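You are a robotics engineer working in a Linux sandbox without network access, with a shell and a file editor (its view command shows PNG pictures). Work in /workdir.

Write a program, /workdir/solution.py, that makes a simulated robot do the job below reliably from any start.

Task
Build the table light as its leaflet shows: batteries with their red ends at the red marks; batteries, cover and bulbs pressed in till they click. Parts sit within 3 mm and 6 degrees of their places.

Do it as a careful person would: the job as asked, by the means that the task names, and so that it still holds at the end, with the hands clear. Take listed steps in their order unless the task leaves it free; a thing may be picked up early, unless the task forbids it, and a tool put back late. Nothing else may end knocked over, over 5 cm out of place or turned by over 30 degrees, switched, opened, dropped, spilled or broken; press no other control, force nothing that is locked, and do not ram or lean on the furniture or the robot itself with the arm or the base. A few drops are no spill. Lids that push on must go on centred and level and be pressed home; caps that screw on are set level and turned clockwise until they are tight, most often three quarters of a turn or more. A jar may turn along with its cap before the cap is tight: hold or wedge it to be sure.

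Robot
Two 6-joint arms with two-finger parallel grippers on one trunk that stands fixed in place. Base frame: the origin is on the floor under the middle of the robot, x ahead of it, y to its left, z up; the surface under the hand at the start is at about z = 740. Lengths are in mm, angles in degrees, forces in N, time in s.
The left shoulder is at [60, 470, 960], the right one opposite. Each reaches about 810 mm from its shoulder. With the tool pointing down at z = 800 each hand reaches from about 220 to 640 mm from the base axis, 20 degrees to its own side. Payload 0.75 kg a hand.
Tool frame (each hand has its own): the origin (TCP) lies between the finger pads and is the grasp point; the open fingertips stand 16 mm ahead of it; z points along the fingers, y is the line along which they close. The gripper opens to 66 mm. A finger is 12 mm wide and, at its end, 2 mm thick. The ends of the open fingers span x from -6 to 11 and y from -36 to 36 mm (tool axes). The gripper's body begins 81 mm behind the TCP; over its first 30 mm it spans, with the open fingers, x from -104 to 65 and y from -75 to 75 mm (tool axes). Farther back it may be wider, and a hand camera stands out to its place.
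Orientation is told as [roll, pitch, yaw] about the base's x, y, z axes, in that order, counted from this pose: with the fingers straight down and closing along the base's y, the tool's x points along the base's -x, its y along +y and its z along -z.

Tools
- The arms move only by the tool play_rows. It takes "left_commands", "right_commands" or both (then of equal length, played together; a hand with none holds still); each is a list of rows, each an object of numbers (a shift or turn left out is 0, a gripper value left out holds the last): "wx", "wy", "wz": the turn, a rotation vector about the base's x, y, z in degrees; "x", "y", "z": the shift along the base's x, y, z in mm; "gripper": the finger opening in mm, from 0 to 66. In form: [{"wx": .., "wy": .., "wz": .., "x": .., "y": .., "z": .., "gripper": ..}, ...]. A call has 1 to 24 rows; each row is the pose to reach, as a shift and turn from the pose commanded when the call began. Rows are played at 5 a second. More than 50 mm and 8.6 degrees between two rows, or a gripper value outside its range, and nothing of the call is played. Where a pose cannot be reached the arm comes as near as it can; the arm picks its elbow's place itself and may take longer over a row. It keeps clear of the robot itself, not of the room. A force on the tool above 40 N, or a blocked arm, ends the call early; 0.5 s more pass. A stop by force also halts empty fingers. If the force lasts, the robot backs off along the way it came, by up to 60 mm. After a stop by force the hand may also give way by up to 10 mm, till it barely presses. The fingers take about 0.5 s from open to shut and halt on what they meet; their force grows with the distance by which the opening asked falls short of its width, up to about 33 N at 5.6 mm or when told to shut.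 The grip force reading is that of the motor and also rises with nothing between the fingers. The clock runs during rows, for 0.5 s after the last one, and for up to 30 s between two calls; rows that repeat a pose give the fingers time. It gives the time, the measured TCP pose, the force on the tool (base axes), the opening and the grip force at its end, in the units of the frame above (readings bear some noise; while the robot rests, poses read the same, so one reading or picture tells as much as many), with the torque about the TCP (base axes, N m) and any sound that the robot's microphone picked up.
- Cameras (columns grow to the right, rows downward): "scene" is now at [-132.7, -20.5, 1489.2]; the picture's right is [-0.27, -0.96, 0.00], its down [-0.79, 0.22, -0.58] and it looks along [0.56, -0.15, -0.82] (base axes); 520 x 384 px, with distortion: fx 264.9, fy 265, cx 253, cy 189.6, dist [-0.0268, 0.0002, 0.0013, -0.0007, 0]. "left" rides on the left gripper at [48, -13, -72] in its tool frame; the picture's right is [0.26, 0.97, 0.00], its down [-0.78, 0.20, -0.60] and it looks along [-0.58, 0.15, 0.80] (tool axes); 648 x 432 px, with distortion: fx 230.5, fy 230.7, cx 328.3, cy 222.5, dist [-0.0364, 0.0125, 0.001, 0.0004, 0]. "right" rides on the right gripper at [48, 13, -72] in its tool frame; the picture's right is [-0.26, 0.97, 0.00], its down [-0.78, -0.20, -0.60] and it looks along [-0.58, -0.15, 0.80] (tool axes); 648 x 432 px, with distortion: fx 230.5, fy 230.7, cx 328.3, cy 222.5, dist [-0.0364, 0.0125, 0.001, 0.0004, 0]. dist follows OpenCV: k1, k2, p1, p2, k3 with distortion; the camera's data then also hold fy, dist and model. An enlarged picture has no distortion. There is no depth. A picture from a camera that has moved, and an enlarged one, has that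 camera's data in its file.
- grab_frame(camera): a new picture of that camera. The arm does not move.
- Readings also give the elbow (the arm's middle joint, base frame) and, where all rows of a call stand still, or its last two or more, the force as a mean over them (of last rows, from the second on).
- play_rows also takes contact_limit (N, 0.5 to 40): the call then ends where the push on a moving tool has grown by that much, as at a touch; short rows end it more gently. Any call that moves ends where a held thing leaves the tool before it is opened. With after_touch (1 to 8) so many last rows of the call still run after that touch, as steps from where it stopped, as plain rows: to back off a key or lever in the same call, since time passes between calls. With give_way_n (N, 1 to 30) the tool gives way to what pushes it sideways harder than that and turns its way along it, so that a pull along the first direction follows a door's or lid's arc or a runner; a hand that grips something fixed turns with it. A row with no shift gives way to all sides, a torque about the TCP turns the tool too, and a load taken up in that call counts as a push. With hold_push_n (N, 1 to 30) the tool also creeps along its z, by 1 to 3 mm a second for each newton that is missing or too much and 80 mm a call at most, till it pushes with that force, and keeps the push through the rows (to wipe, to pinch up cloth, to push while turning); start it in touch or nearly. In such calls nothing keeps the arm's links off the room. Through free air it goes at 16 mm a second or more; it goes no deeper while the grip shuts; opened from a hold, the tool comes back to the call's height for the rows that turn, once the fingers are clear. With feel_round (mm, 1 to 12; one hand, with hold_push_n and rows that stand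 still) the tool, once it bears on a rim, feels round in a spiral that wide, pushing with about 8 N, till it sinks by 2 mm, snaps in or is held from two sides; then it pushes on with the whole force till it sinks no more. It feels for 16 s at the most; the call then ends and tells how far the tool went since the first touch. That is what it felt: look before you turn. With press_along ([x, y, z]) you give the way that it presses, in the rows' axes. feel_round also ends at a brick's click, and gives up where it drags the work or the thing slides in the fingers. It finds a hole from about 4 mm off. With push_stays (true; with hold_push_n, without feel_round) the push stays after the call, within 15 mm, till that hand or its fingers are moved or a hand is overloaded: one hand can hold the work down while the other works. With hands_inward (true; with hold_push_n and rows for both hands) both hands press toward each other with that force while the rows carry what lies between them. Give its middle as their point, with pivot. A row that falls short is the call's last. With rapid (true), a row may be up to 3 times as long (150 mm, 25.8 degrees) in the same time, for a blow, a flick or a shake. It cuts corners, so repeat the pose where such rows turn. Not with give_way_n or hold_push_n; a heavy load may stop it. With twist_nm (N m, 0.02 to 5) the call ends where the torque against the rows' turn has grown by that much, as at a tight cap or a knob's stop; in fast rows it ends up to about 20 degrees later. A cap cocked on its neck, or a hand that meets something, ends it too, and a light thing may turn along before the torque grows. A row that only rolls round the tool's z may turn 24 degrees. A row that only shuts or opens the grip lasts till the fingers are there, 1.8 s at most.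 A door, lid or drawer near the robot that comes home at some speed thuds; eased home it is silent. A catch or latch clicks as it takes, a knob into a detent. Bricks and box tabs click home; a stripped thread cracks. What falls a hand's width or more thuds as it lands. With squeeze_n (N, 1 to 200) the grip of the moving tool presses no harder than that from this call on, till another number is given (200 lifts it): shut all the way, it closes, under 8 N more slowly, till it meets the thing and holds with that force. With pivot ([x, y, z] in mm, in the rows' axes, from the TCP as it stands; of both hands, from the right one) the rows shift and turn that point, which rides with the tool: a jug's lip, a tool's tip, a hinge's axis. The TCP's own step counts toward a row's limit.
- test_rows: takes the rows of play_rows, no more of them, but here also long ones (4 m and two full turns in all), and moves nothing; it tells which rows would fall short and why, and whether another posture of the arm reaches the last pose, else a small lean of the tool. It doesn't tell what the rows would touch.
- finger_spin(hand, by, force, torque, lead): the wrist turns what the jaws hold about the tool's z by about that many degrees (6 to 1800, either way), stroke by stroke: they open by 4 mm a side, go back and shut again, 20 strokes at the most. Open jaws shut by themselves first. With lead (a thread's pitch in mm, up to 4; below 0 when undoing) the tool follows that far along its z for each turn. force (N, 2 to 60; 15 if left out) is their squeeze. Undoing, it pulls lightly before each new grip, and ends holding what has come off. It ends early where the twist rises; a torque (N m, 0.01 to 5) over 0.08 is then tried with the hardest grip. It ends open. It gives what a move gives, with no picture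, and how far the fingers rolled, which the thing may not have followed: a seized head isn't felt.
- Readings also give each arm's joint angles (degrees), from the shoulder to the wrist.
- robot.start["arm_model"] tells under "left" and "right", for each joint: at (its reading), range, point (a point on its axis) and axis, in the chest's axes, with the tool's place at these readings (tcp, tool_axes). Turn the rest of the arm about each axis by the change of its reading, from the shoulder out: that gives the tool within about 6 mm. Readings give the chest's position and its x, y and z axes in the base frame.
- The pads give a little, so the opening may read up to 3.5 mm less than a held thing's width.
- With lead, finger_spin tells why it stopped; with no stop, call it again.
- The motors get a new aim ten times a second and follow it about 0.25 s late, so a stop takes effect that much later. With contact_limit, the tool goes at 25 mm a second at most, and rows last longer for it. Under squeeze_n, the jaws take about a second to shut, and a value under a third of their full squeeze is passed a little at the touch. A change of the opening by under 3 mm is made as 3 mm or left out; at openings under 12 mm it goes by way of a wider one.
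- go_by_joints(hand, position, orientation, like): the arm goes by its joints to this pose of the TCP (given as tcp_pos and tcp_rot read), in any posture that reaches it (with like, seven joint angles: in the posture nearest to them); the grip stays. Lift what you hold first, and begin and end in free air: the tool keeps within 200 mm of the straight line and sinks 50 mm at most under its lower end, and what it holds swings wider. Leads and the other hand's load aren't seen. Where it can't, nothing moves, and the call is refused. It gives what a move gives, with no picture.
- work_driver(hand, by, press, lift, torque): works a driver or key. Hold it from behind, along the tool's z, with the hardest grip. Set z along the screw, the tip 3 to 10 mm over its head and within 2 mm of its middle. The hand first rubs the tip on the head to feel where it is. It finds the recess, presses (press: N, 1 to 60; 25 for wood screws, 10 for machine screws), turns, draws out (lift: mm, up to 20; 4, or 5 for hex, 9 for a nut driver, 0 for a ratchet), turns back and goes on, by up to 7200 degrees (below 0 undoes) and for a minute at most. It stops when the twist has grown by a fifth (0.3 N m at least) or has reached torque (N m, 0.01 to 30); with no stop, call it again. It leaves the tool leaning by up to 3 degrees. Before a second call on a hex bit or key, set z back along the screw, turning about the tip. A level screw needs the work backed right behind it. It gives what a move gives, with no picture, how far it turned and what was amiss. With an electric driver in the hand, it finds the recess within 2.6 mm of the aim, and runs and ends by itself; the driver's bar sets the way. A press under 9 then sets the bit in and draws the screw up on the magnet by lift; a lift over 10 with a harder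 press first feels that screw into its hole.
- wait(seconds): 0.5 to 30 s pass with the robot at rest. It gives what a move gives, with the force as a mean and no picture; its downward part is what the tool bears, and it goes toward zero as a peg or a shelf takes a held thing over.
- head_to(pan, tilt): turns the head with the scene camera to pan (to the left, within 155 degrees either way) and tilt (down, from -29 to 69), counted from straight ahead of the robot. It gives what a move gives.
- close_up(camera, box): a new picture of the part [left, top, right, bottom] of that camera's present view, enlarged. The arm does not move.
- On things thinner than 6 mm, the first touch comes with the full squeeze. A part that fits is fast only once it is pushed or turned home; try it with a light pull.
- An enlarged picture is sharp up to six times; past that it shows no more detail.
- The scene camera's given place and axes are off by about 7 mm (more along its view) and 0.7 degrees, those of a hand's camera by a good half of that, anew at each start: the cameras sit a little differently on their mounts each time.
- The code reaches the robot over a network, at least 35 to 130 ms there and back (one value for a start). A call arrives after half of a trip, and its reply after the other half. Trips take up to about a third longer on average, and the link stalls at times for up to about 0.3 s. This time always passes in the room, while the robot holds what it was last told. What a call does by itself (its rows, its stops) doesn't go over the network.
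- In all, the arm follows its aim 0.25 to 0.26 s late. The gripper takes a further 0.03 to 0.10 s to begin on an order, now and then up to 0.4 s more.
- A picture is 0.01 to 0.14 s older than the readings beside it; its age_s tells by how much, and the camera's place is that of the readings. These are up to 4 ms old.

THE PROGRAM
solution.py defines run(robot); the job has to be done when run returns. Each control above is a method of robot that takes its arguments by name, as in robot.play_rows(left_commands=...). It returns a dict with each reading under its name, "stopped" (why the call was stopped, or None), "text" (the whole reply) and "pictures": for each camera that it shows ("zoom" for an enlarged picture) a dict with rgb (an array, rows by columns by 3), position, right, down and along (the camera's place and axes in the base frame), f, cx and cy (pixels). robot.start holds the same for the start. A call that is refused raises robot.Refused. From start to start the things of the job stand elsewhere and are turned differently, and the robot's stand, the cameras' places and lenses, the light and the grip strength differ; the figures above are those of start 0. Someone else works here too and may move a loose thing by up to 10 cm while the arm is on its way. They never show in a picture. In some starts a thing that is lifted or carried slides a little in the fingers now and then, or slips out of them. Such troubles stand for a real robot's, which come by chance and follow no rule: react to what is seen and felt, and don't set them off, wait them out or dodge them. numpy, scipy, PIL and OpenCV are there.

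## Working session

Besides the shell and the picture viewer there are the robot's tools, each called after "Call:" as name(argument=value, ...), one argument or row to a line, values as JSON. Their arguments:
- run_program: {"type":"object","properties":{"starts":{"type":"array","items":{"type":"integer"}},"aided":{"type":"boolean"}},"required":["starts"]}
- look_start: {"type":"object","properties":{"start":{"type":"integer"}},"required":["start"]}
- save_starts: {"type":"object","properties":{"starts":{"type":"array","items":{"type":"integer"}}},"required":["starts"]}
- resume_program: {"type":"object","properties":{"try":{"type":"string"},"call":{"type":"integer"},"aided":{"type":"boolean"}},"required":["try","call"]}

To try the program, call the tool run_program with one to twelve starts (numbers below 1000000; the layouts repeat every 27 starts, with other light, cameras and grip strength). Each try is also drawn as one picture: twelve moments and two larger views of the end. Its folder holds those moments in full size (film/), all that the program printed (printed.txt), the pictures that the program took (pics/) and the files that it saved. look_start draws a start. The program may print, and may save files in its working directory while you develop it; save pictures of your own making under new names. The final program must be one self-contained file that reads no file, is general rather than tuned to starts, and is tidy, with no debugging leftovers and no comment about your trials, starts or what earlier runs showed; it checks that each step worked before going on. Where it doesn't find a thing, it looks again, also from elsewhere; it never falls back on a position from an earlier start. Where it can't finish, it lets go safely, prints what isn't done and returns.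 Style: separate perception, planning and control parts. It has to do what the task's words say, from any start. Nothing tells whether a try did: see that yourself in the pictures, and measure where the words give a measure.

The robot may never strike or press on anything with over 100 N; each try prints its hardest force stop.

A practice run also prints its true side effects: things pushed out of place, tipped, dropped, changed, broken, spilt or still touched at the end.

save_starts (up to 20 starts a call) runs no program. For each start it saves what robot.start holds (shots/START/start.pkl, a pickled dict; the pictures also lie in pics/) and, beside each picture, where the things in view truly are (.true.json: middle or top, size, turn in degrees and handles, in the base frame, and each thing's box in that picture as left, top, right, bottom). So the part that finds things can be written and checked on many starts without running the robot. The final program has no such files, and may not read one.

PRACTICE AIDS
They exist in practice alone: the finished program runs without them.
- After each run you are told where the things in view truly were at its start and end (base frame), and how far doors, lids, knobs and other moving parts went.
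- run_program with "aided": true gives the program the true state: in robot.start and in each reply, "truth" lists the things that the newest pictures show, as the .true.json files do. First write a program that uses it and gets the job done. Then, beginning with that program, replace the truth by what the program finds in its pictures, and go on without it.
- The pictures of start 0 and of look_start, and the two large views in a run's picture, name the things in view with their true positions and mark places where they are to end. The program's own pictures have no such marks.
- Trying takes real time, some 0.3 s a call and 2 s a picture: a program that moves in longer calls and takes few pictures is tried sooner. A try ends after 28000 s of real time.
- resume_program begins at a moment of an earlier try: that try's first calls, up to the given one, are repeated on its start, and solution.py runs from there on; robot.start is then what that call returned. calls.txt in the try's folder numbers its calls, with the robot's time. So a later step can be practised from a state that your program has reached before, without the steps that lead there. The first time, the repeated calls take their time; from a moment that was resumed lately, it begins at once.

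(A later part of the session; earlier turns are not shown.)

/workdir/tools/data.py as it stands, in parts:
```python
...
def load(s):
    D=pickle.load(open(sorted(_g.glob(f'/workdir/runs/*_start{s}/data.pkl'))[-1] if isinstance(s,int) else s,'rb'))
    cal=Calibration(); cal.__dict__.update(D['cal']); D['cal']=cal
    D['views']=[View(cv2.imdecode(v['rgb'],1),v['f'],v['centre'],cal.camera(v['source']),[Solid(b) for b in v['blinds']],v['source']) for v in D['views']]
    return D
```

```bash
cd /workdir && cat src/i_world.py; sed -n 200,500p src/k_plan.py
```

```text
# ======================================================================================
# The bench as it is known
# ======================================================================================

MOST_REFUSALS = 2  # after so many, a part is left in a seat though it does not click


class Seat:
    """A part's place on the base. Coming down, the part meets its guide at entry mm above it and
    may meet other things from clear mm on; it sits on the base, or on the part in another seat.
    Seats of a higher rank are tried first."""

    def __init__(self, name, shape, T, entry, clear=None, clicks=False, on=None, tolerance=0.45, rank=0):
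        self.name, self.shape, self.T, self.clicks, self.on, self.rank = name, shape, T, clicks, on, rank
        self.entry, self.clear, self.tolerance = entry, clear or entry, tolerance
        self.part, self.mute = None, False  # what is in it, and whether that failed to click


def building_steps(colours, lengths):
    """The leaflet's steps in their order, each a list of seats."""
    batteries = [Seat("battery", BATTERY, on_axis(bay - (BATTERY_WITH_NUB / 2, 0, 0), (1, 0, 0)), 9.0, clicks=True)
                 for bay in BAYS]
    cover = Seat("cover", COVER, pose(p=(0, HOLDER_Y, BOARD_TOP)), 12.0, clear=17.0, clicks=True)
    stems = [Seat("stem", STEMS[length], pose(p=hole - PEG * UP), PEG) for hole, length in zip(HOLES, lengths)]
    tops = [shifted(stem.T, stem.shape.length * UP) for stem in stems]
    bulbs = [Seat("bulb", BULB, shifted(top, -PIN * UP), PIN, clicks=True, on=stem, rank=stem.shape.length)
             for top, stem in zip(tops, stems)]
    shades = [Seat(colour + " shade", SHADES[colour], shifted(top, (1 - DISH_BELOW_TOP) * UP), 6.0,
                   clear=DISH_BELOW_TOP + BULB.length - PIN, on=stem, tolerance=0.9)
              for colour, top, stem in zip(colours, tops, stems)]
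    return [batteries, [cover], stems, bulbs, shades]


class Bench:
    """What is known to be where."""

    def __init__(self, base, tray, mat, leaflet):
        self.base, self.tray, self.mat, self.leaflet = base, tray, mat, leaflet
        self.parts, self.clutter, self.seats = [], [], []

    @property
    def loose(self):
        return [part for part in self.parts if not self.is_seated(part)]

    @property
    def riders(self):
        return [part for part in self.parts if self.is_seated(part)]

    def is_seated(self, part):
        return any(seat.part is part for seat in self.seats)

    def free_seats(self, part):
        return [seat for seat in self.seats if seat.part is None and seat.shape is part.shape]

    def seats_for(self, part):
        """The free seats in which the part is to be tried next."""
        turns = {seat: (part.refusals[seat.rank], -seat.rank) for seat in self.free_seats(part)}
        return [seat for seat in turns if turns[seat] == min(turns.values())]

    def has_choice(self, part, seat):
        """Whether a seat of another rank is free in which the part has not been tried."""
        return any(other.rank != seat.rank and not part.refusals[other.rank] for other in self.free_seats(part))

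    def rule_out(self, part, seat):
        """Puts the seat, and all of its rank or a lower one, last for the part."""
        for other in self.free_seats(part):
            if other.rank <= seat.rank:
                part.refusals[other.rank] = MOST_REFUSALS

    def move_base(self, T):
        self.base.T = flat_pose(*flat_place(T))
        for seat in self.seats:
            if seat.part:
                seat.part.T = self.base.T @ seat.T

    def move_mat(self, mat, T):
        """Moves a mat, and with it the parts that lie on it."""
        for part in self.loose:
            if mat.distance(np.r_[part.centre[:2], TABLE_Z + MAT_TOP / 2][None])[0] <= 0:
                part.T = T @ inv(mat.T) @ part.T
        mat.T = T

    def seat(self, part, seat, mute=False):
        seat.part, seat.mute, part.T = part, mute, self.base.T @ seat.T
        if seat.name == "cover":
            self.base.shape = COVERED_BASE
            self.parts = self.loose

    def forget(self, part):
        self.parts = [other for other in self.parts if other is not part]
        for seat in self.seats:
            if seat.part is part:
                seat.part = None

    def settle(self, part, eye=None):
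        """Sets a part that is seen just over or under what it rests on onto that. Where it was seen
        from an eye, half of the gap is blamed on the range; gives the rest."""
        corners = apply(part.T, part.corners)
        over = (corners[:, 2] - self.floor(corners)).min()
        over = over / 2 if abs(over) < 5 else 0.0
        sight = UP if eye is None else unit(eye - part.centre)
        part.T = shifted(part.T, -over * (UP + sight / max(sight[2], 0.6)))
        return over

    def missing(self):
        """How many parts of each kind are needed and not known."""
        names = [seat.name for seat in self.seats if seat.part is None]
        loose = [part.name for part in self.loose]
        return {name: names.count(name) - loose.count(name) for name in names
                if names.count(name) > loose.count(name)}

    def needs(self, shape):
        """Whether more seats wait for parts of the shape than such parts are known."""
        return (sum(seat.part is None and seat.shape is shape for seat in self.seats)
                > sum(part.shape is shape for part in self.loose))

    def has_room_for(self, part):
        """Whether a round part could have got to its place, and no known part is there."""
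        axis = apply(part.T, np.linspace(0.2, 0.8, 5)[:, None] * part.shape.length * UP)
        return (self.mat.centre[1] - 260 < part.centre[1] < self.tray.centre[1] + 320 and on_bench(part.centre)
                and all(other.distance(axis).min() > 2 for other in self.parts))

    def sight_blockers(self, but=None):
        return [thing for thing in (self.base, self.tray, *self.parts) if thing is not but]

    def obstacles(self, but=None):
        return [TABLE, TRUNK, self.mat, self.leaflet, *self.clutter, *self.sight_blockers(but)]

    def floor(self, points):
        """The height of the table, or of the mat, rack or base on it, at each point."""
        height = np.zeros(points.shape[:-1])
        for thing in (self.mat, self.tray, self.base):
            local = apply(inv(thing.T), points)[..., :2]
            for xs, ys, zs in thing.shape.bounds:
                over = np.all((local > (xs[0], ys[0])) & (local < (xs[1], ys[1])), axis=-1)
                height = np.maximum(height, over * zs[1])
        return TABLE_Z + height

    def swatches(self):
        """Points all over the bench, and the colours that they have when they are bare."""
        lo, hi = self.mat.centre - 170, self.tray.centre + 170
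        points = np.array([(x, y, 0.0) for x in np.arange(lo[0], hi[0], 12) for y in np.arange(lo[1], hi[1], 12)])
        points[:, 2] = self.floor(points)
        known = {0: PAINTS["wood"][0], MAT_TOP: PAINTS["mat"][0], BOARD_TOP: PAINTS["walnut"][0]}
        colours = np.array([known.get(z - TABLE_Z, (1.05, 0.87, 0.62)) for z in points[:, 2]])
        return points, colours
class Planner:
    """Chooses arms, grips and spots."""

    def __init__(self, arms, bench, steps):
        self.arms, self.bench, self.base_weighed = list(arms), bench, None
        self.approaches = approaches(steps)

    def spot_of(self, seat):
        guide = seat.on.part if seat.on else self.bench.base
        return Spot(self.bench.base.T @ seat.T, guide, seat.entry, seat.clear, seat)

    def picks(self, part, leeway=0.0, step=10):
        """Each arm's reach for a part where it lies; grips are tried all round it, step degrees apart."""
        ways = [(PICK_GAPS, spins(part.shape, step))]
        if leeway and part.name == "cover":
            ways += [(SKEW_GAPS, skewed(*skew)) for skew in SKEWS]
        for gaps_beside, turns in ways:
            picks = [Reach(arm, part.shape, part.T, grips_for(part), gaps_beside, self.bench.obstacles(but=part),
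                           HOVER, leeway, turns) for arm in self.arms]
            if any(np.isfinite(pick.costs).any() for pick in picks):
                break
        return picks

    def puts(self, arm, part, spot, grips=None, leeway=0.0):
        grips = grips or grips_for(part)
        reach = Reach(arm, part.shape, spot.T, grips, PUT_GAPS, self.bench.obstacles(but=part), spot.hover, leeway)
        if spot.guide and part.name == "bulb":  # fingers on its collar would keep the pin from going in
            reach.costs[[apply(grip.T, PADS)[2] < 2 * PIN for grip in grips]] = np.inf
        if spot.guide and spot.guide.name == "stem":
            others = [Thing(part.name, part.shape, shifted(spot.T, spot.hover * UP)), *self.bench.riders]
            others.remove(spot.guide)
            for i in np.flatnonzero(np.isfinite(reach.costs)):
                view = arm.view_from(shifted(reach.tools[i], spot.hover * UP))
                shown = len(visible_edges(view, spot.guide.shape, spot.guide.T, others))
                reach.costs[i] += 3 * np.exp(-shown / 20) if shown > 24 - 2 * leeway else np.inf
        return reach

    def put_pose(self, arm, part, spot, grip):
        """The tool's pose and its opening for putting a held part on the spot, or None."""
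        for leeway in (0, 2, 4):
            reach = self.puts(arm, part, spot, [grip], leeway)
            if np.isfinite(reach.costs[0]):
                return reach.tools[0], reach.openings[0]
        return None

    def press_pose(self, arm, part, opening):
        """A pose of the tool, tilted a little from its present one, in which a face of the fingers'
        ends lies as flat as may be on the part's top; and the middle of that face."""
        tilts = np.arange(-16, 17, 4)
        turns = arm.tool[:3, :3] @ about(1, tilts)
        flatness = -turns[:, 2] @ PRESSING_FACES[:, 1].T
        points = PRESSING_FACES[flatness.argmax(axis=1), 0]
        tools = pose(turns, part.top - (turns @ points[..., None])[..., 0])
        tools[:, 2, 3] += part.top[2] - apply(tools, FINGER_END.corners)[..., 2].min(axis=1)
        costs = pose_costs(arm, shifted(tools, -3 * UP), opening, self.bench.obstacles(but=part), 12.0, 2.0)
        best = np.minimum(costs + 45 * (1 - flatness.max(axis=1)), 99 + np.abs(tilts)).argmin()
        return tools[best], points[best]

    def seat_for(self, arm, part, grip):
        """The spot of the next seat to try a held part in, or None if this grip reaches none.
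        The seat that is hardest for other grips is taken first."""
        spots = [self.spot_of(seat) for seat in self.bench.seats_for(part)]
        spots = [spot for spot in spots if self.puts(arm, part, spot, [grip], 1.0).costs[0] < 1.5 * RELAY_COST]
        return max(spots, key=lambda spot: np.minimum(self.puts(arm, part, spot).costs, 4).sum(), default=None)

    def rest_for(self, arm, part, grip, but):
        """The nearest other spot where a held part can wait, or None."""
        rests = [rest for rest in self.resting_spots(part) if np.linalg.norm(rest.T - but.T) > 30]
        holds = spins(part.shape, 30) @ grip.T
        rests.sort(key=lambda rest: pose_costs(arm, rest.T @ holds, 0.0).min() - (rest.guide is not None)
                   + np.linalg.norm(rest.T[:3, 3] - part.centre) / 300)
        return next((rest for rest in rests[:25] if self.put_pose(arm, part, rest, grip) is not None), None)

    def _move(self, part, picks, onward, spot):
        """The cheapest move, from each arm's picks and what each grip in each arm costs further on."""
        grips = grips_for(part)
        costs = np.array([pick.costs for pick in picks]) + onward + [grip.cost for grip in grips]
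        a, g = np.unravel_index(costs.argmin(), costs.shape)
        return Move(costs[a, g], self.arms[a], part, grips[g], picks[a].tools[g], picks[a].openings[g], spot,
                    onward)

    def revised(self, move):
        """The move, suited to where its part is now seen; it keeps its grip if it can."""
        options = []
        for leeway, step in ((0.0, 10), (0.0, 2.5), (2.5, 2.5)):
            picks = self.picks(move.part, leeway, step)
            for pick in picks:
                change = [np.linalg.norm(twist_between(move.tool, T)) for T in pick.tools]
                pick.costs += 0.02 * np.minimum(change, 50) + 0.6 * leeway
            options.append(self._move(move.part, picks, move.onward, move.spot))
            if options[-1].cost < move.cost + 1.5:
                break
        return min((option for option in options if np.isfinite(option.cost)), key=lambda o: o.cost, default=None)

    def easing(self, move):
        """A level shift of the pick, as far as the grip allows one, that keeps the fingers from
        what they pass on their way down."""
        across = unit(move.tool[:3, 1] * [1, 1, 0])
        play = np.clip((move.opening - move.grip.width) / 2 - 1.5, 0, 3)
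        shifts = np.array([a * play * across + b * np.cross(UP, across)
                           for a in np.linspace(-1, 1, 5) for b in np.linspace(-3.6, 3.6, 7)])
        ways = shifts[:, None] + np.array([3, 7, 13, 20])[:, None] * way_in(move.tool)
        room = arm_gaps(move.arm, move.arm.posture_for(shifted(move.tool, ways.reshape(-1, 3))), move.opening,
                        self.bench.obstacles(but=move.part)).reshape(len(shifts), -1).min(axis=1)
        note('~easing', room=room[17], best=room.max())  #D
        return shifts[(np.minimum(room, 4) - 0.35 * np.linalg.norm(shifts, axis=1)).argmax()]

    def look_posture(self, move, failed=()):
        """A posture near the pick from which the part shows well, unlike those that have failed."""
        arm, part, things = move.arm, move.part, self.bench.obstacles()
        hover = shifted(move.tool, HOVER * way_in(move.tool))
        tools = np.array([hover] + [shifted(move.tool @ pose(p=(-x, 0, -z)), up * UP)
                                    for x in (-12, 8, 28) for z in (25, 45, 70) for up in (10, 35)])
        q = arm.posture_for(tools)
        room = arm_gaps(arm, q, FULL_OPENING, things).min(axis=1)
        others = self.bench.sight_blockers(but=part)
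        shown = np.array([len(visible_edges(arm.view_from(T), part.shape, part.T, others)) for T in tools])
        score = shown / max(shown.max(), 1) - np.linalg.norm(tools[:, :3, 3] - hover[:3, 3], axis=1) / 250
        score -= np.maximum(8 - room, 0) / 5 + np.maximum(3 - joint_room(q), 0)
        score -= sum(np.exp(-np.abs(q - other).max(axis=1) / 10) for other in failed)
        return q[score.argmax()]

    def next_move(self, seats, leeway=0.0):
        """The next move toward filling the seats, or None. The parts are shared out so that all
        seats together cost least."""
        wanted = [seat.rank for part in self.bench.loose for seat in self.bench.seats_for(part) if seat in seats]
        rank, ends = max(wanted, default=None), {}
        for seat in seats:
            for part in [part for part in self.bench.loose if part.shape is seat.shape][:1]:
                ends[seat] = np.array([self.puts(arm, part, self.spot_of(seat), leeway=leeway).costs
                                       for arm in self.arms])
        later = sum(np.min([np.minimum(ends[seat], 3.5) for seat in ends if seat.rank == other], axis=0)
                    for other in {seat.rank for seat in ends} - {rank})
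        ends = {seat: cost + 0.3 * later for seat, cost in ends.items() if seat.rank == rank}
        seats = list(ends)
        parts = [part for part in self.bench.loose if set(self.bench.seats_for(part)) & set(seats)]
        picks = {part: self.picks(part, leeway) for part in parts}
        moves = {(part, seat): self._move(part, picks[part], ends[seat], self.spot_of(seat))
                 for part in parts for seat in seats if part.shape is seat.shape}
        costs = np.array([[min(moves[part, seat].cost, 9) if (part, seat) in moves else 99 for seat in seats]
                          for part in parts]).reshape(len(parts), len(seats))
        pairs = [(parts[i], seats[k]) for i, k in zip(*linear_sum_assignment(costs)) if costs[i, k] < 99]

        def turn(part, seat):
            """Low and awkward seats come early, and parts that are awkward to pick up late."""
            pick = min(9, *(reach.costs.min() for reach in picks[part]))
            height = apply(seat.T, part.corners)[:, 2].max()
            return (pick + min(moves[part, seat].cost, 9)) / 2 - 2 * min(ends[seat].min(), 4) + height / 6

        for part, seat in sorted(pairs, key=lambda pair: turn(*pair)):
            options = [moves[part, seat]]
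            if options[0].cost > 1.5 * RELAY_COST:
                options.append(self.relay(part, picks[part], ends[seat]))
            best = min(options, key=lambda move: move.cost)
            if np.isfinite(best.cost):
                return best
        return None

    def resting_spots(self, part):
        """Free places where the part can wait: holes of the racks, and level ground on or between the mats."""
        bench, spots = self.bench, []
        others = [thing for thing in bench.obstacles(but=part) if thing not in (TABLE, bench.mat, bench.tray)]
        holes, depth = {"stem": (RACK_HOLES, PEG), "bulb": (SMALL_RACK_HOLES, PIN)}.get(part.name, ([], 0))
        for hole in holes:
            hole = apply(bench.tray.T, hole)
            if all(other.distance(hole + [[0, 0, 5], [0, 0, 45]]).min() > 22 for other in others):
                spots.append(Spot(pose(p=hole - depth * UP), bench.tray, depth, depth))
        upright = part.name == "cover" or "shade" in part.name
        front = bench.tray.centre[0] - 165
        places = np.array([(x, y, yaw) for x in np.arange(front + 25, front + 330, 30)
                           for y in np.arange(bench.mat.centre[1] - 90, bench.tray.centre[1] + 125, 30)
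                           for yaw in range(0, 1 if "shade" in part.name else 180 if upright else 360, 45)])
        at_rest = np.eye(4) if upright else lying(part.shape)
        corners = apply(at_rest, part.corners)
        lo, hi = corners.min(axis=0) - 12, corners.max(axis=0) + 12
        ground = np.array([(x, y, 0.0) for x in np.linspace(lo[0], hi[0], 8) for y in np.linspace(lo[1], hi[1], 4)])
        points = apply(flat_pose(*places.T), ground)
        floor = bench.floor(points)
        points[..., 2] = floor + 8
        free = (np.ptp(floor, axis=1) == 0) & (floor[:, 0] < TABLE_Z + BOARD_TOP) & (points[..., 0].min(axis=1) > front)
        free &= np.all(gaps(points, np.zeros(len(ground)), others) > [8 + 28 * (other in bench.clutter) for other in others], axis=1)
        return spots + [Spot(T) for T in flat_pose(*places[free].T, floor[free, 0]) @ at_rest]

    def relay(self, part, picks, ends):
        """The first move of the cheapest way over one or two resting spots, given what each grip in
        each arm costs at the end. A spot's room is reckoned only once the way leads over it."""
        grips, rests = grips_for(part), self.resting_spots(part)
        own = np.array([grip.cost for grip in grips])
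        first = np.array([pick.costs for pick in picks]) + own
        if not (rests and np.isfinite(first).any() and np.isfinite(ends).any()):
            return self._move(part, picks, np.inf, None)
        holds = spins(part.shape, 30) @ np.array([grip.T for grip in grips])[:, None]
        there = np.array([[pose_costs(arm, rest.T @ holds, 0.0).min(axis=1) for arm in self.arms] for rest in rests])
        there, known = there + 0.5, np.zeros(len(rests), bool)
        for attempt in range(60):
            doubt = np.where(known, 0.0, attempt / 30)
            last = (there + own + ends).min(axis=(1, 2)) + RELAY_COST + doubt
            hops = there + last[:, None, None]
            onward = (there + own + np.minimum(ends, hops.min(axis=0))).reshape(len(rests), -1)
            totals = (there + first).min(axis=(1, 2)) + onward.min(axis=1) + doubt
            i = totals.argmin()
            a, g = np.unravel_index(onward[i].argmin(), ends.shape)
            way = [i] if ends[a, g] <= hops[:, a, g].min() else [i, hops[:, a, g].argmin()]
            if not np.isfinite(totals[i]) or known[way].all():
                return self._move(part, picks, there[i] + onward[i].min() + RELAY_COST, rests[i])
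            for k in (k for k in way if not known[k]):
                there[k], known[k] = [self.puts(arm, part, rests[k]).costs for arm in self.arms], True
        return self._move(part, picks, np.inf, None)

    def clearing_move(self, part):
        """A move that takes the part well away from where it is, or None."""
        picks = self.picks(part)
        rests = [rest for rest in self.resting_spots(part) if np.linalg.norm(rest.T[:2, 3] - part.centre[:2]) > 110]
        rests.sort(key=lambda rest: (rest.guide is None, np.linalg.norm(rest.T[:2, 3] - part.centre[:2])))
        moves = [self._move(part, picks, [self.puts(arm, part, rest).costs for arm in self.arms], rest)
                 for rest in rests[:5] + rests[5:200:13]]
        return min((move for move in moves if np.isfinite(move.cost)), key=lambda move: move.cost, default=None)

    def securing_move(self):
        """An easy move for a bulb that a nudge could roll off the tray's front edge and the table, or None."""
        tray = self.bench.tray
        perched = [part for part in self.bench.loose if part.name == "bulb" and part.centre[2] > TABLE_Z + 11
                   and apply(inv(tray.T), part.centre)[0] < tray.corners[:, 0].min() + 8]
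        return next((move for move in map(self.clearing_move, perched) if move and move.cost < 3.5), None)

    def in_the_way(self, seats):
        """The loose things that stand near the seats or the parts for them, the nearest first."""
        parts = [part for part in self.bench.loose if any(part.shape is seat.shape for seat in seats)]
        points = np.array([part.centre for part in parts] + [self.spot_of(seat).T[:3, 3] for seat in seats])
        near = {other: np.linalg.norm((points - other.centre)[:, :2], axis=1).min() - other.middle[2]
                for other in self.bench.loose if parts and other not in parts}
        return sorted((other for other in near if near[other] < 70), key=near.get)

    def base_cost(self, places, seats):
        """How hard the seats would be to fill with the base at each of the places."""
        total = np.zeros(len(places))
        for seat in seats:
            local, own = self.approaches[seat]
            tools, costs = places[:, None] @ local, [np.full(len(places), 8.0)]
            for arm in self.arms:
                cost = strain(arm.posture_for(shifted(tools, 20 * UP))) + own
                cost[apply(tools, HAND_CORNERS)[..., 0].min(axis=-1) < 190] = np.inf
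                nearer = "right" if seat.name == "cover" or "shade" in seat.name else "left"
                relay = RELAY_COST * (arm.hand != nearer) * (1 + (seat.name == "cover"))
                costs.append(np.sort(cost, axis=1)[:, :2].clip(0, 6).mean(axis=1) + relay)
            total += np.min(costs, axis=0)
        return total

    def base_fits(self, places, margin):
        """Whether the base, at each of the places, stays so far from the other things."""
        bench = self.bench
        rim = np.vstack([outline_edges((-125, 125), (-55, 55), z, ANY, 8)[:, :3] for z in (5, 28)])
        things = [bench.tray, bench.mat, bench.leaflet, *bench.loose]
        points = apply(places, rim)
        return ((gaps(points, np.zeros(len(rim)), things).min(axis=1) > margin)
                & (points[..., 0].min(axis=1) > max(bench.tray.centre[0] - 190, 215)))

    def base_is_settled(self):
        """Whether the base is still about where no drag was found to be of use."""
        return self.base_weighed is not None and np.linalg.norm(twist_between(self.base_weighed, self.bench.base.T)) < 35

    def best_drag(self, least_gain, urgent=()):
        """The arm, its grip and the base's poses for a drag that eases the job, or None. Seats
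        that are urgent count threefold."""
        bench, grips = self.bench, grips_for(self.bench.base)
        seats = [seat for seat in bench.seats if seat.part is None] + 2 * list(urgent)
        here = flat_place(bench.base.T)
        middle = (bench.tray.centre[1] + bench.mat.centre[1]) / 2
        places = np.array([(x, y, here[2] + turn) for x in np.arange(330, max(here[0], 450) + 1, 24)
                           for y in middle + np.arange(-100, 101, 20) for turn in range(-90, 91, 15)])
        places = places[self.base_fits(flat_pose(*places.T), 9)]
        effort = np.linalg.norm((places - here) / (200, 200, 45), axis=1)
        costs = self.base_cost(flat_pose(*places.T), seats) + effort
        limit = self.base_cost(bench.base.T[None], seats)[0] - least_gain
        flipped = pose(about(2, 180.0), (2 * PAD_X, 0, 0))
        grips += [Grip(grip.T @ flipped, grip.width, grip.squeeze, grip.cost) for grip in grips]
        riders = bench.riders
        skins = apply(bench.base.T @ np.array([grip.T for grip in grips]), gripper_skin(grips[0].width + 10))
        room = gaps(skins, np.zeros(skins.shape[1]), [TABLE] + [part for part in riders if part.name != "cover"]).min(axis=1)
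        grips = [grip for grip, gap in zip(grips, room) if gap > 1.5]
        holds = np.array([grip.T for grip in grips])
        things = [thing for thing in bench.obstacles(but=bench.base) if thing not in riders]
        snug = next((gap for gap in (4, 0) if self.base_fits(bench.base.T[None], gap)[0]), -3)
        for i in np.argsort(costs)[:150]:
            if costs[i] > limit or not grips:
                break
            for turn_from in (0.0, 0.5):
                share = np.linspace(0, 1, 13)[:, None]
                share = np.c_[share, share, np.clip((share - turn_from) / (1 - turn_from), 0, 1)]
                path = flat_pose(*(here + share * (places[i] - here)).T)
                if not self.base_fits(path[1:], snug).all():
                    continue
                for arm in self.arms:
                    tools = path[None, ::3] @ holds[:, None]
                    cost = pose_costs(arm, tools, grips[0].width + 10, things)
                    smooth = np.abs(np.diff(arm.posture_for(tools), axis=1)).max(axis=(1, 2)) < 45
                    cost = np.where(smooth, cost.max(axis=1), np.inf) + [grip.cost for grip in grips]
                    if np.isfinite(cost.min()):
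                        return arm, grips[cost.argmin()], path
        self.base_weighed = bench.base.T
        return None
```

```bash
cd /workdir && sed -n 216,266p runs/036_start115/log.txt | cut -c1-190; cat tools/tops.py | head -40; python3 - <<'E'
import pickle,numpy as np
c=pickle.load(open('/workdir/runs/036_start115/dbg/calls.pkl','rb'))
print(type(c),len(c))
print({k:(v if k not in('truth',) else '..') for k,v in c[461].items()} if isinstance(c[461],dict) else str(c[461])[:1500])
E
```

```text
446 c382 557s close k=2 off=[-0.2 0.1 -2.1]
447 c382 557s lined miss=[-0.2 0.1 7.9 -0.7 -0.3 -0.0] f=[4.3 -5.7 0.4] q=[58.3 38.4 65.2 1.5 61.8 2.8]
449 c384 559s enter N=3.00 miss=[-0.4 1.3 4.1 -0.6 -0.5 -0.1] f=[0.4 -0.3 0.5] click=0
450 c385 561s press N=5.76 miss=[-0.2 0.8 2.7 -0.8 -0.5 -0.1] f=[-1.4 2.4 6.2] click=0 w=13.70
451 c386 562s press N=12.96 miss=[-0.1 0.4 2.3 -0.8 -0.5 -0.1] f=[-1.9 1.7 14.9] click=0 w=13.70
452 c387 564s press N=19.01 miss=[-0.3 0.1 2.0 -0.9 -0.5 -0.1] f=[-1.1 1.8 19.9] click=0 w=13.70
454 c389 565s held share=0.80 n=56 d=[-0.4 0.0 0.4 -0.4 3.1 0.0] w=13.70
455 c389 565s guide share=0.81 n=128 d=[-0.1 -1.2 -0.4 0.2 0.7 -0.0]
456 c389 565s seated off=[-0.6 1.4 2.6 2.7 -1.1 -0.0] home=False f=[2.6 -4.3 3.4] slid=0.00 lowest=2.26
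458 c392 568s loose share=0.91 n=112 like=0.69
459 c392 568s topfrom d=[-0.3 1.1 0.1] point=[3.5 0.0 16.0] turn=[6.7 4.4 0.2] z=[0.0 -0.0 -1.0]
462 c395 572s close k=2 off=[-0.8 -0.4 0.0]
463 c396 573s top N=8.00 off=[-2.0 0.6 -2.0] f=[0.8 -1.1 6.3] click=0 w=5.20
464 c397 574s top N=20.00 off=[1.7 2.7 -3.3] f=[0.3 1.4 18.2] click=0 w=5.60
465 c398 576s top N=29.00 off=[3.3 1.2 -3.8] f=[4.2 -5.4 30.8] click=0 w=5.60
467 c403 581s loose share=0.88 n=112 like=0.90
471 c407 585s close k=3 off=[-1.2 0.0 -0.8]
481 c416 595s close k=8 off=[-0.3 0.2 -0.8]
482 c417 596s grip miss=[-0.1 -0.3 -1.7 -1.9 -1.0 -0.5] width=13.70 f=[4.6 -6.4 1.9] ff=29.00
484 c418 596s held share=0.80 n=54 d=[-0.6 0.0 0.7 0.4 2.8 -0.1] w=13.70
485 c418 596s guide share=0.80 n=133 d=[0.2 -0.2 -0.7 0.3 0.4 0.0]
486 c418 596s retaken off=[-1.1 1.4 2.4 2.3 1.3 -0.0] pressed=True
487 c419 598s TROUBLE why=bulb: no click here, so it is tried elsewhere
490 c421 604s held share=1.00 n=62 d=[0.2 0.0 -0.2 0.2 -3.2 -0.0] w=13.70
491 c421 604s guide share=0.88 n=142 d=[-0.1 -0.4 -0.6 -0.6 -0.1 0.0]
493 c423 605s held share=0.98 n=62 d=[0.1 -0.0 -0.2 -0.1 -0.1 0.0] w=13.70
494 c423 605s guide share=0.92 n=140 d=[-0.3 0.7 -0.5 -0.7 -0.1 0.0]
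501 c429 612s close k=6 off=[0.3 0.4 -1.7]
502 c429 612s lined miss=[0.3 0.4 8.3 -0.1 0.1 -0.2] f=[0.4 -2.3 0.3] q=[66.1 35.9 74.3 -10.6 60.1 65.2]
504 c431 614s enter N=3.00 miss=[-0.4 1.2 3.2 -0.2 0.1 -0.4] f=[0.6 -0.2 1.9] click=0
505 c432 616s press N=5.84 miss=[-0.5 0.2 1.4 -0.5 0.1 -0.5] f=[0.7 -1.9 9.7] click=0 w=13.70
506 c433 617s press N=13.14 miss=[-0.4 0.0 1.1 -0.5 -0.0 -0.4] f=[-1.0 1.5 14.0] click=0 w=13.70
507 c434 618s press N=19.27 miss=[-0.7 -0.3 0.8 -0.5 -0.1 -0.3] f=[-1.7 1.2 21.9] click=0 w=13.70
509 c436 620s held share=0.92 n=53 d=[-0.2 0.0 0.1 0.2 1.3 -0.0] w=13.70
510 c436 620s guide share=0.88 n=111 d=[0.2 0.8 -0.3 -0.9 -0.3 0.0]
511 c436 620s seated off=[-1.1 0.0 1.2 0.1 1.6 -0.0] home=True f=[-1.9 6.4 0.1] slid=0.00 lowest=1.11
513 c439 623s loose share=0.96 n=112 like=0.77
514 c439 623s topfrom d=[0.1 0.1 0.1] point=[3.5 0.0 16.0] turn=[1.5 11.9 0.1] z=[0.0 0.0 -1.0]
517 c442 627s close k=2 off=[-0.1 0.3 -0.4]
518 c443 628s top N=8.00 off=[-1.7 2.0 -1.3] f=[-1.3 1.8 3.4] click=0 w=5.40
519 c444 629s top N=20.00 off=[-1.1 1.6 -2.1] f=[-1.1 1.1 16.7] click=0 w=5.20
520 c445 631s top N=29.00 off=[-0.8 0.5 -2.2] f=[-0.6 0.4 24.7] click=0 w=5.20
522 c450 636s loose share=0.93 n=112 like=0.76
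527 c455 642s close k=4 off=[0.7 0.2 -0.7]
532 c459 646s close k=4 off=[0.3 0.2 -0.5]
533 c460 648s grip miss=[1.3 0.7 -0.1 -1.0 -0.8 0.2] width=13.70 f=[-1.2 4.6 0.1] ff=29.10
535 c461 648s held share=0.91 n=53 d=[-0.8 0.0 0.2 0.2 0.7 -0.0] w=13.70
536 c461 648s guide share=0.88 n=114 d=[0.5 0.7 -0.3 -0.7 0.3 0.0]
537 c461 648s retaken off=[-1.0 0.2 1.5 -0.2 0.9 -0.0] pressed=True
538 c462 650s heard what=snap
539 c464 653s MOVE part=bulb at=[472 368 755] arm=left cost=1.33 to=[360 -9.0 844] seat=True
import glob,re,sys
for f in sorted(sum((glob.glob(f'/workdir/runs/{b}_start*/log.txt') for b in sys.argv[1:]),[])):
    L=open(f).read().split('\n'); part=None
    for i,l in enumerate(L):
        m=re.search(r'MOVE part=(\w+)',l)
        if m: part=m.group(1)
        if ' seated ' in l: se=re.search(r'off=\[(.*?)\]',l).group(1).split()[:3]
        if ' press N' in l: pn=re.search(r'N=([\d.]+)',l).group(1)
        if ' topfrom ' in l:
            z=re.search(r'z=\[(.*?)\]',l).group(1); d=re.search(r'd=\[(.*?)\]',l).group(1); out=[]
            for k in L[i+1:i+14]:
                if ' top N' in k: out.append(re.search(r'N=(\d+)',k).group(1)+':'+re.search(r'off=\[(.*?)\]',k).group(1))
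                if 'heard' in k: out.append(k.split('what=')[1].upper())
                if 'MOVE' in k: break
            print(f.split('/')[-2].replace('_start','_'),l.split()[0],part[:4],'N',pn[:4],'h',se[2],'z',z,'|',' | '.join(out))
<class 'tuple'> 4Traceback (most recent call last):
  File "<stdin>", line 4, in <module>
IndexError: tuple index out of range
```

```bash
cd /workdir && cat src/m_control.py
```

```text
# ======================================================================================
# Control, part 1: moving a soft arm
# ======================================================================================

# A joint rests short of its aim, by LAG_UP after it went up and by LAG_DOWN after it went down.
LAG_UP = np.array([0.25, -0.35, -0.05, 0.25, 0.2, 0.4])
LAG_DOWN = np.array([-0.3, -1.6, -1.2, -0.2, -0.2, -0.35])
STIFFNESS = np.array([3.5, 3.8, 4.5, 1.0, 2.2, 0.5])  # N m for a degree
PLAY = LAG_UP - LAG_DOWN
AIM_JITTER = 0.3  # mm by which the motors' aim is off anew with each shift
RANDOM = np.random.default_rng(0)


class Trouble(Exception):
    """A step did not go as planned."""


def insist(action):
    """Does something that one stop must not leave undone."""
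    try:
        action()
    except Trouble:
        action()


class Backlash:
    """Many guesses at how far each joint's aim may lead or trail it before the joint moves."""

    def __init__(self, lag, slack, count=400):
        scatter = RANDOM.normal(size=(3, count, 6))
        self.width = PLAY * np.exp(0.25 * scatter[0])
        self.lead = lag + self.width * np.clip((1 - slack) / 2 + 0.2 * scatter[1], 0, 1) + 0.06 * scatter[2]

    def follows(self, lag, count=None):
        """How far the joints move, by each of so many guesses, when their aim is lag ahead."""
        return lag - np.clip(lag, self.lead[:count] - self.width[:count], self.lead[:count])

    def learn(self, lag, moved, jitter):
        """Keeps the guesses that explain how the joints moved."""
        self.lead += 0.02 * RANDOM.standard_t(3, size=self.lead.shape)
        self.width *= np.exp(0.02 * RANDOM.normal(size=self.lead.shape))
        errors = self.follows(lag + jitter * RANDOM.normal(size=(8, *self.lead.shape))) - moved
        for j, weight in enumerate(((1 + (errors / 0.07) ** 2) ** -3).sum(axis=0).T):
            kept = RANDOM.choice(len(weight), len(weight), p=weight / weight.sum())
            self.lead[:, j], self.width[:, j] = self.lead[kept, j], self.width[kept, j]


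class Arm:
    """One arm: what it reads, what it is told, and where that truly puts the tool."""

    def __init__(self, robot, hand, calibration):
        self.robot, self.hand, self.calibration = robot, hand, calibration
        self.take(robot.start)
        self.lens = robot.start["pictures"][hand]
        self.said_mount = inv(forward(hand, self.q)) @ said_pose(self.lens)
        self.aim, self.slack, self.opening = self.q.copy(), np.zeros(6), FULL_OPENING
        self.clicked, self.load, self.backlash = False, None, None
        self.misses, self.astray = [], False  # tool poses at which work failed; whether the aim is in doubt

    def take(self, reply):
        self.reply, self.q = reply, read_posture(reply, self.hand)
        self.width, self.squeeze = reply[self.hand + "_width"], reply[self.hand + "_finger_force"]
        self.force = np.array(reply[self.hand + "_ft_force"], float)

    @property
    def offsets(self):
        return self.calibration.offsets(self.hand)

    @property
    def mount(self):
        return self.said_mount @ self.calibration.mount_error(self.hand)

    @property
    def tool(self):
        return self.tool_at(self.q)

    def tool_at(self, q):
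        return forward(self.hand, q + self.offsets)

    def posture_for(self, T):
        return inverse(self.hand, T) - self.offsets

    def view_from(self, T):
        """A stand-in for the view that the open hand's camera would have with the tool at T."""
        return View(self.lens["rgb"], 1.1 * self.lens["f"], (self.lens["cx"], self.lens["cy"]), T @ self.mount,
                    finger_blinds(self.mount, FULL_OPENING))

    def reset_to(self, q):
        """Goes to a posture by the robot's own way, which leaves no doubt about the aim."""
        T = forward(self.hand, q)
        turn = Rotation.from_matrix(T[:3, :3] @ TOOL_DOWN).as_euler("xyz", degrees=True)
        before = self.q
        self.call("go_by_joints", hand=self.hand, position=T[:3, 3].tolist(), orientation=turn.tolist(),
                  like=np.insert(q, 2, 0.0).tolist())
        self.aim, self.slack, self.astray = np.array(q, float), np.clip(self.q - before, -1, 1), False

    def call(self, control, **arguments):
        """Has the robot move. Raises Trouble if it refuses, is stopped or falls short."""
        try:
            self.take(getattr(self.robot, control)(**arguments))
        except self.robot.Refused as refusal:
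            raise Trouble(f"the {self.hand} arm refused: {refusal}") from None
        heard = str(self.reply.get("heard"))
        self.clicked = "snap" in heard or "click" in heard or self.clicked and "pop" not in heard
        note('heard', what=self.reply['heard']) if 'heard' in self.reply else None  #D
        fault = self.reply["stopped"] or next((key for key in self.reply if "out of reach" in key), None)
        if fault:
            self.aim, self.slack, self.astray = self.q.copy(), np.zeros(6), True
            raise Trouble(f"the {self.hand} arm stopped: {fault}")

    def play(self, aims, opening=None, **options):
        """Plays one row for each aim."""
        self.opening = self.opening if opening is None else float(np.clip(opening, 0, FULL_OPENING))
        for first in range(0, len(aims), 24):
            part, origin = aims[first:first + 24], forward(self.hand, self.aim)
            rows = [dict(zip(("x", "y", "z", "wx", "wy", "wz"), twist_between(origin, T).tolist()))
                    for T in forward(self.hand, np.array(part))]
            if opening is not None:
                rows = [dict(row, gripper=self.opening) for row in rows]
            self.call("play_rows", **{self.hand + "_commands": rows}, **options)
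            for aim in part:
                self.slack = np.clip(self.slack + 2 * (aim - self.aim) / PLAY, -1, 1)
                self.aim = np.array(aim)

    def follow(self, postures, opening=None, speed=44.0, rest=0):
        """Moves through the postures at up to speed mm a row, aiming ahead by the joints' lag."""
        slack, aims, at = self.slack, [], self.q
        for goal in postures:
            for q in in_steps(self.hand, [at, goal], speed, 7.0 * speed / 44)[1:]:
                slack = np.clip(slack + 3 * (q - at) / PLAY, -1, 1)
                aims.append(q + LAG_DOWN + (slack + 1) / 2 * PLAY)
                at = q
            aims.append(aims[-1])
        aims = in_steps(self.hand, [self.aim, *aims[:-1]], *((140, 24) if speed > 50 else (49, 8.4)))[1:]
        self.play([*aims, *[aims[-1]] * rest], opening, **({"rapid": True} if speed > 50 else {}))

    @property
    def sag(self):
        """How far the aim is off the joints in free air, apart from their play."""
        return self.aim - self.q - self.slack * PLAY / 2

    def glide(self, T, step=10.0, sag=None, **options):
        """Moves the tool straight to T, at step mm a row, aiming as far off as the joints now sag."""
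        twist, sag = twist_between(self.tool, T), self.sag if sag is None else sag
        count = int(max(np.linalg.norm(twist[:3]) / step, np.linalg.norm(twist[3:]) / 5)) + 1
        slack, at, aims = self.slack, self.q, []
        for k in range(1, count + 1):
            q = self.posture_for(twist_pose(twist * k / count, self.tool[:3, 3]) @ self.tool)
            slack = np.clip(slack + (q - at) / 0.08, -1, 1)
            aims.append(q + sag + slack * PLAY / 2)
            at = q
        self.play([*in_steps(self.hand, [self.aim, *aims], 49, 8.4)[1:], aims[-1]], **options)
        self.backlash = Backlash(self.aim - self.q, self.slack)

    def creep(self, point, goal):
        """Shifts the aim once, so that a point of the tool is likely to come nearest to the goal.
        A shift without a turn is what the arm makes most surely."""
        origin, centre = forward(self.hand, self.aim), apply(self.tool, point)
        moves = jacobian(self.hand, self.q + self.offsets, centre)[:3]
        turns = np.linalg.inv(jacobian(self.hand, self.aim, origin[:3, 3]))[:, :3]
        jitter = AIM_JITTER * RANDOM.normal(size=(24, 3)) @ turns.T
        miss = shift = goal - centre
        for scatter in (5, 2, 0.6, 0.2):
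            shifts = np.vstack([shift, shift + scatter * RANDOM.normal(size=(150, 3))])
            lag = (self.aim - self.q + shifts @ turns.T)[:, None]
            made = self.backlash.follows(lag + jitter, len(jitter))
            onward = self.backlash.follows(lag - made - 3 * turns[:, 2], len(jitter))
            cost = (miss - made @ moves.T) ** 2 @ (1, 1, 0.12) + (onward @ moves.T + 3 * UP) ** 2 @ (0.3, 0.3, 0.02)
            shift = shifts[(cost.mean(axis=1) + 0.0005 * (shifts ** 2).sum(axis=1)).argmin()]
        count, before = int(np.linalg.norm(shift) / 8) + 1, self.q
        self.play([inverse(self.hand, shifted(origin, shift * k / count)) for k in [*range(1, count + 1), count]])
        self.backlash.learn(self.aim - before, self.q - before, AIM_JITTER * np.linalg.norm(turns, axis=1))
        note('~creep', hand=self.hand, miss=miss, shift=shift, left=goal - apply(self.tool, point), dq=self.q - before, lag=self.aim - self.q)  #D

    def close_in(self, point, goal, tolerance, up=UP):
        """Lowers a point of the tool to the goal in ever smaller steps, till it is within the
        tolerance of it sideways or is held up. Gives how far it stays above."""
        free, over = self.force @ up, np.inf
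        for k in range(9):
            off, before = apply(self.tool, point) - goal, over
            over, aside = off @ up, np.linalg.norm(np.cross(off, up))
            held_up = self.force @ up - free > (6 if k > 1 else 11) and before - over < 1.5
            if over < 1.3 and aside < tolerance * (1 + k / 8) or held_up or k > 5 and over > 4:
                break
            self.creep(point, goal + max(0.45 * over - 1, over - 12, 0) * up)
        note('close', k=k, off=apply(self.tool, point) - goal)  #D
        return (apply(self.tool, point) - goal) @ up

    def come_down(self, point, goal, tolerance, up=UP):
        """Closes in on the goal, and then overcomes what friction still keeps the tool above it.
        Gives how far it stays above."""
        free = self.force @ up
        over = self.close_in(point, goal, tolerance, up)
        for _ in range(3):
            if 2 < over < 8 and self.force @ up - free < 5:
                self.play([self.lowered(self.aim, over)] * 2)
                over = (apply(self.tool, point) - goal) @ up
        return over

    def lowered(self, aim, by):
        return aim + self.posture_for(shifted(self.tool, -by * UP)) - self.q

    def press(self, aim, point, newtons, stir=0.0):
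        """Presses straight down at a point of the tool, from the aim at which it just touches.
        The aim then goes round in a spiral, up to stir mm wide."""
        J = jacobian(self.hand, self.q + self.offsets, apply(self.tool, point))
        aims = list(np.linspace(self.aim, aim - newtons * np.degrees(J[2]) / 1000 / STIFFNESS, 4)[1:])
        widths = stir * np.array([0.4, 0.5, 0.6, 0.7, 0.8, 0.9, 1, 1, 1, 1, 1, 1, 0.5, 0] if stir else [0])
        shifts = widths[:, None] * about(2, 60 * np.arange(len(widths)))[:, 0]
        self.play(aims + list(inverse(self.hand, shifted(forward(self.hand, aims[-1]), shifts))))

    def relax(self, sag):
        """Takes the load off the tool and leaves it where it is."""
        insist(lambda: self.play(np.linspace(self.aim, self.q + sag, 4)[1:]))
        self.slack = np.zeros(6)

    def set_opening(self, opening, **options):
        insist(lambda: self.play([self.aim] * 3, opening, **options))
```

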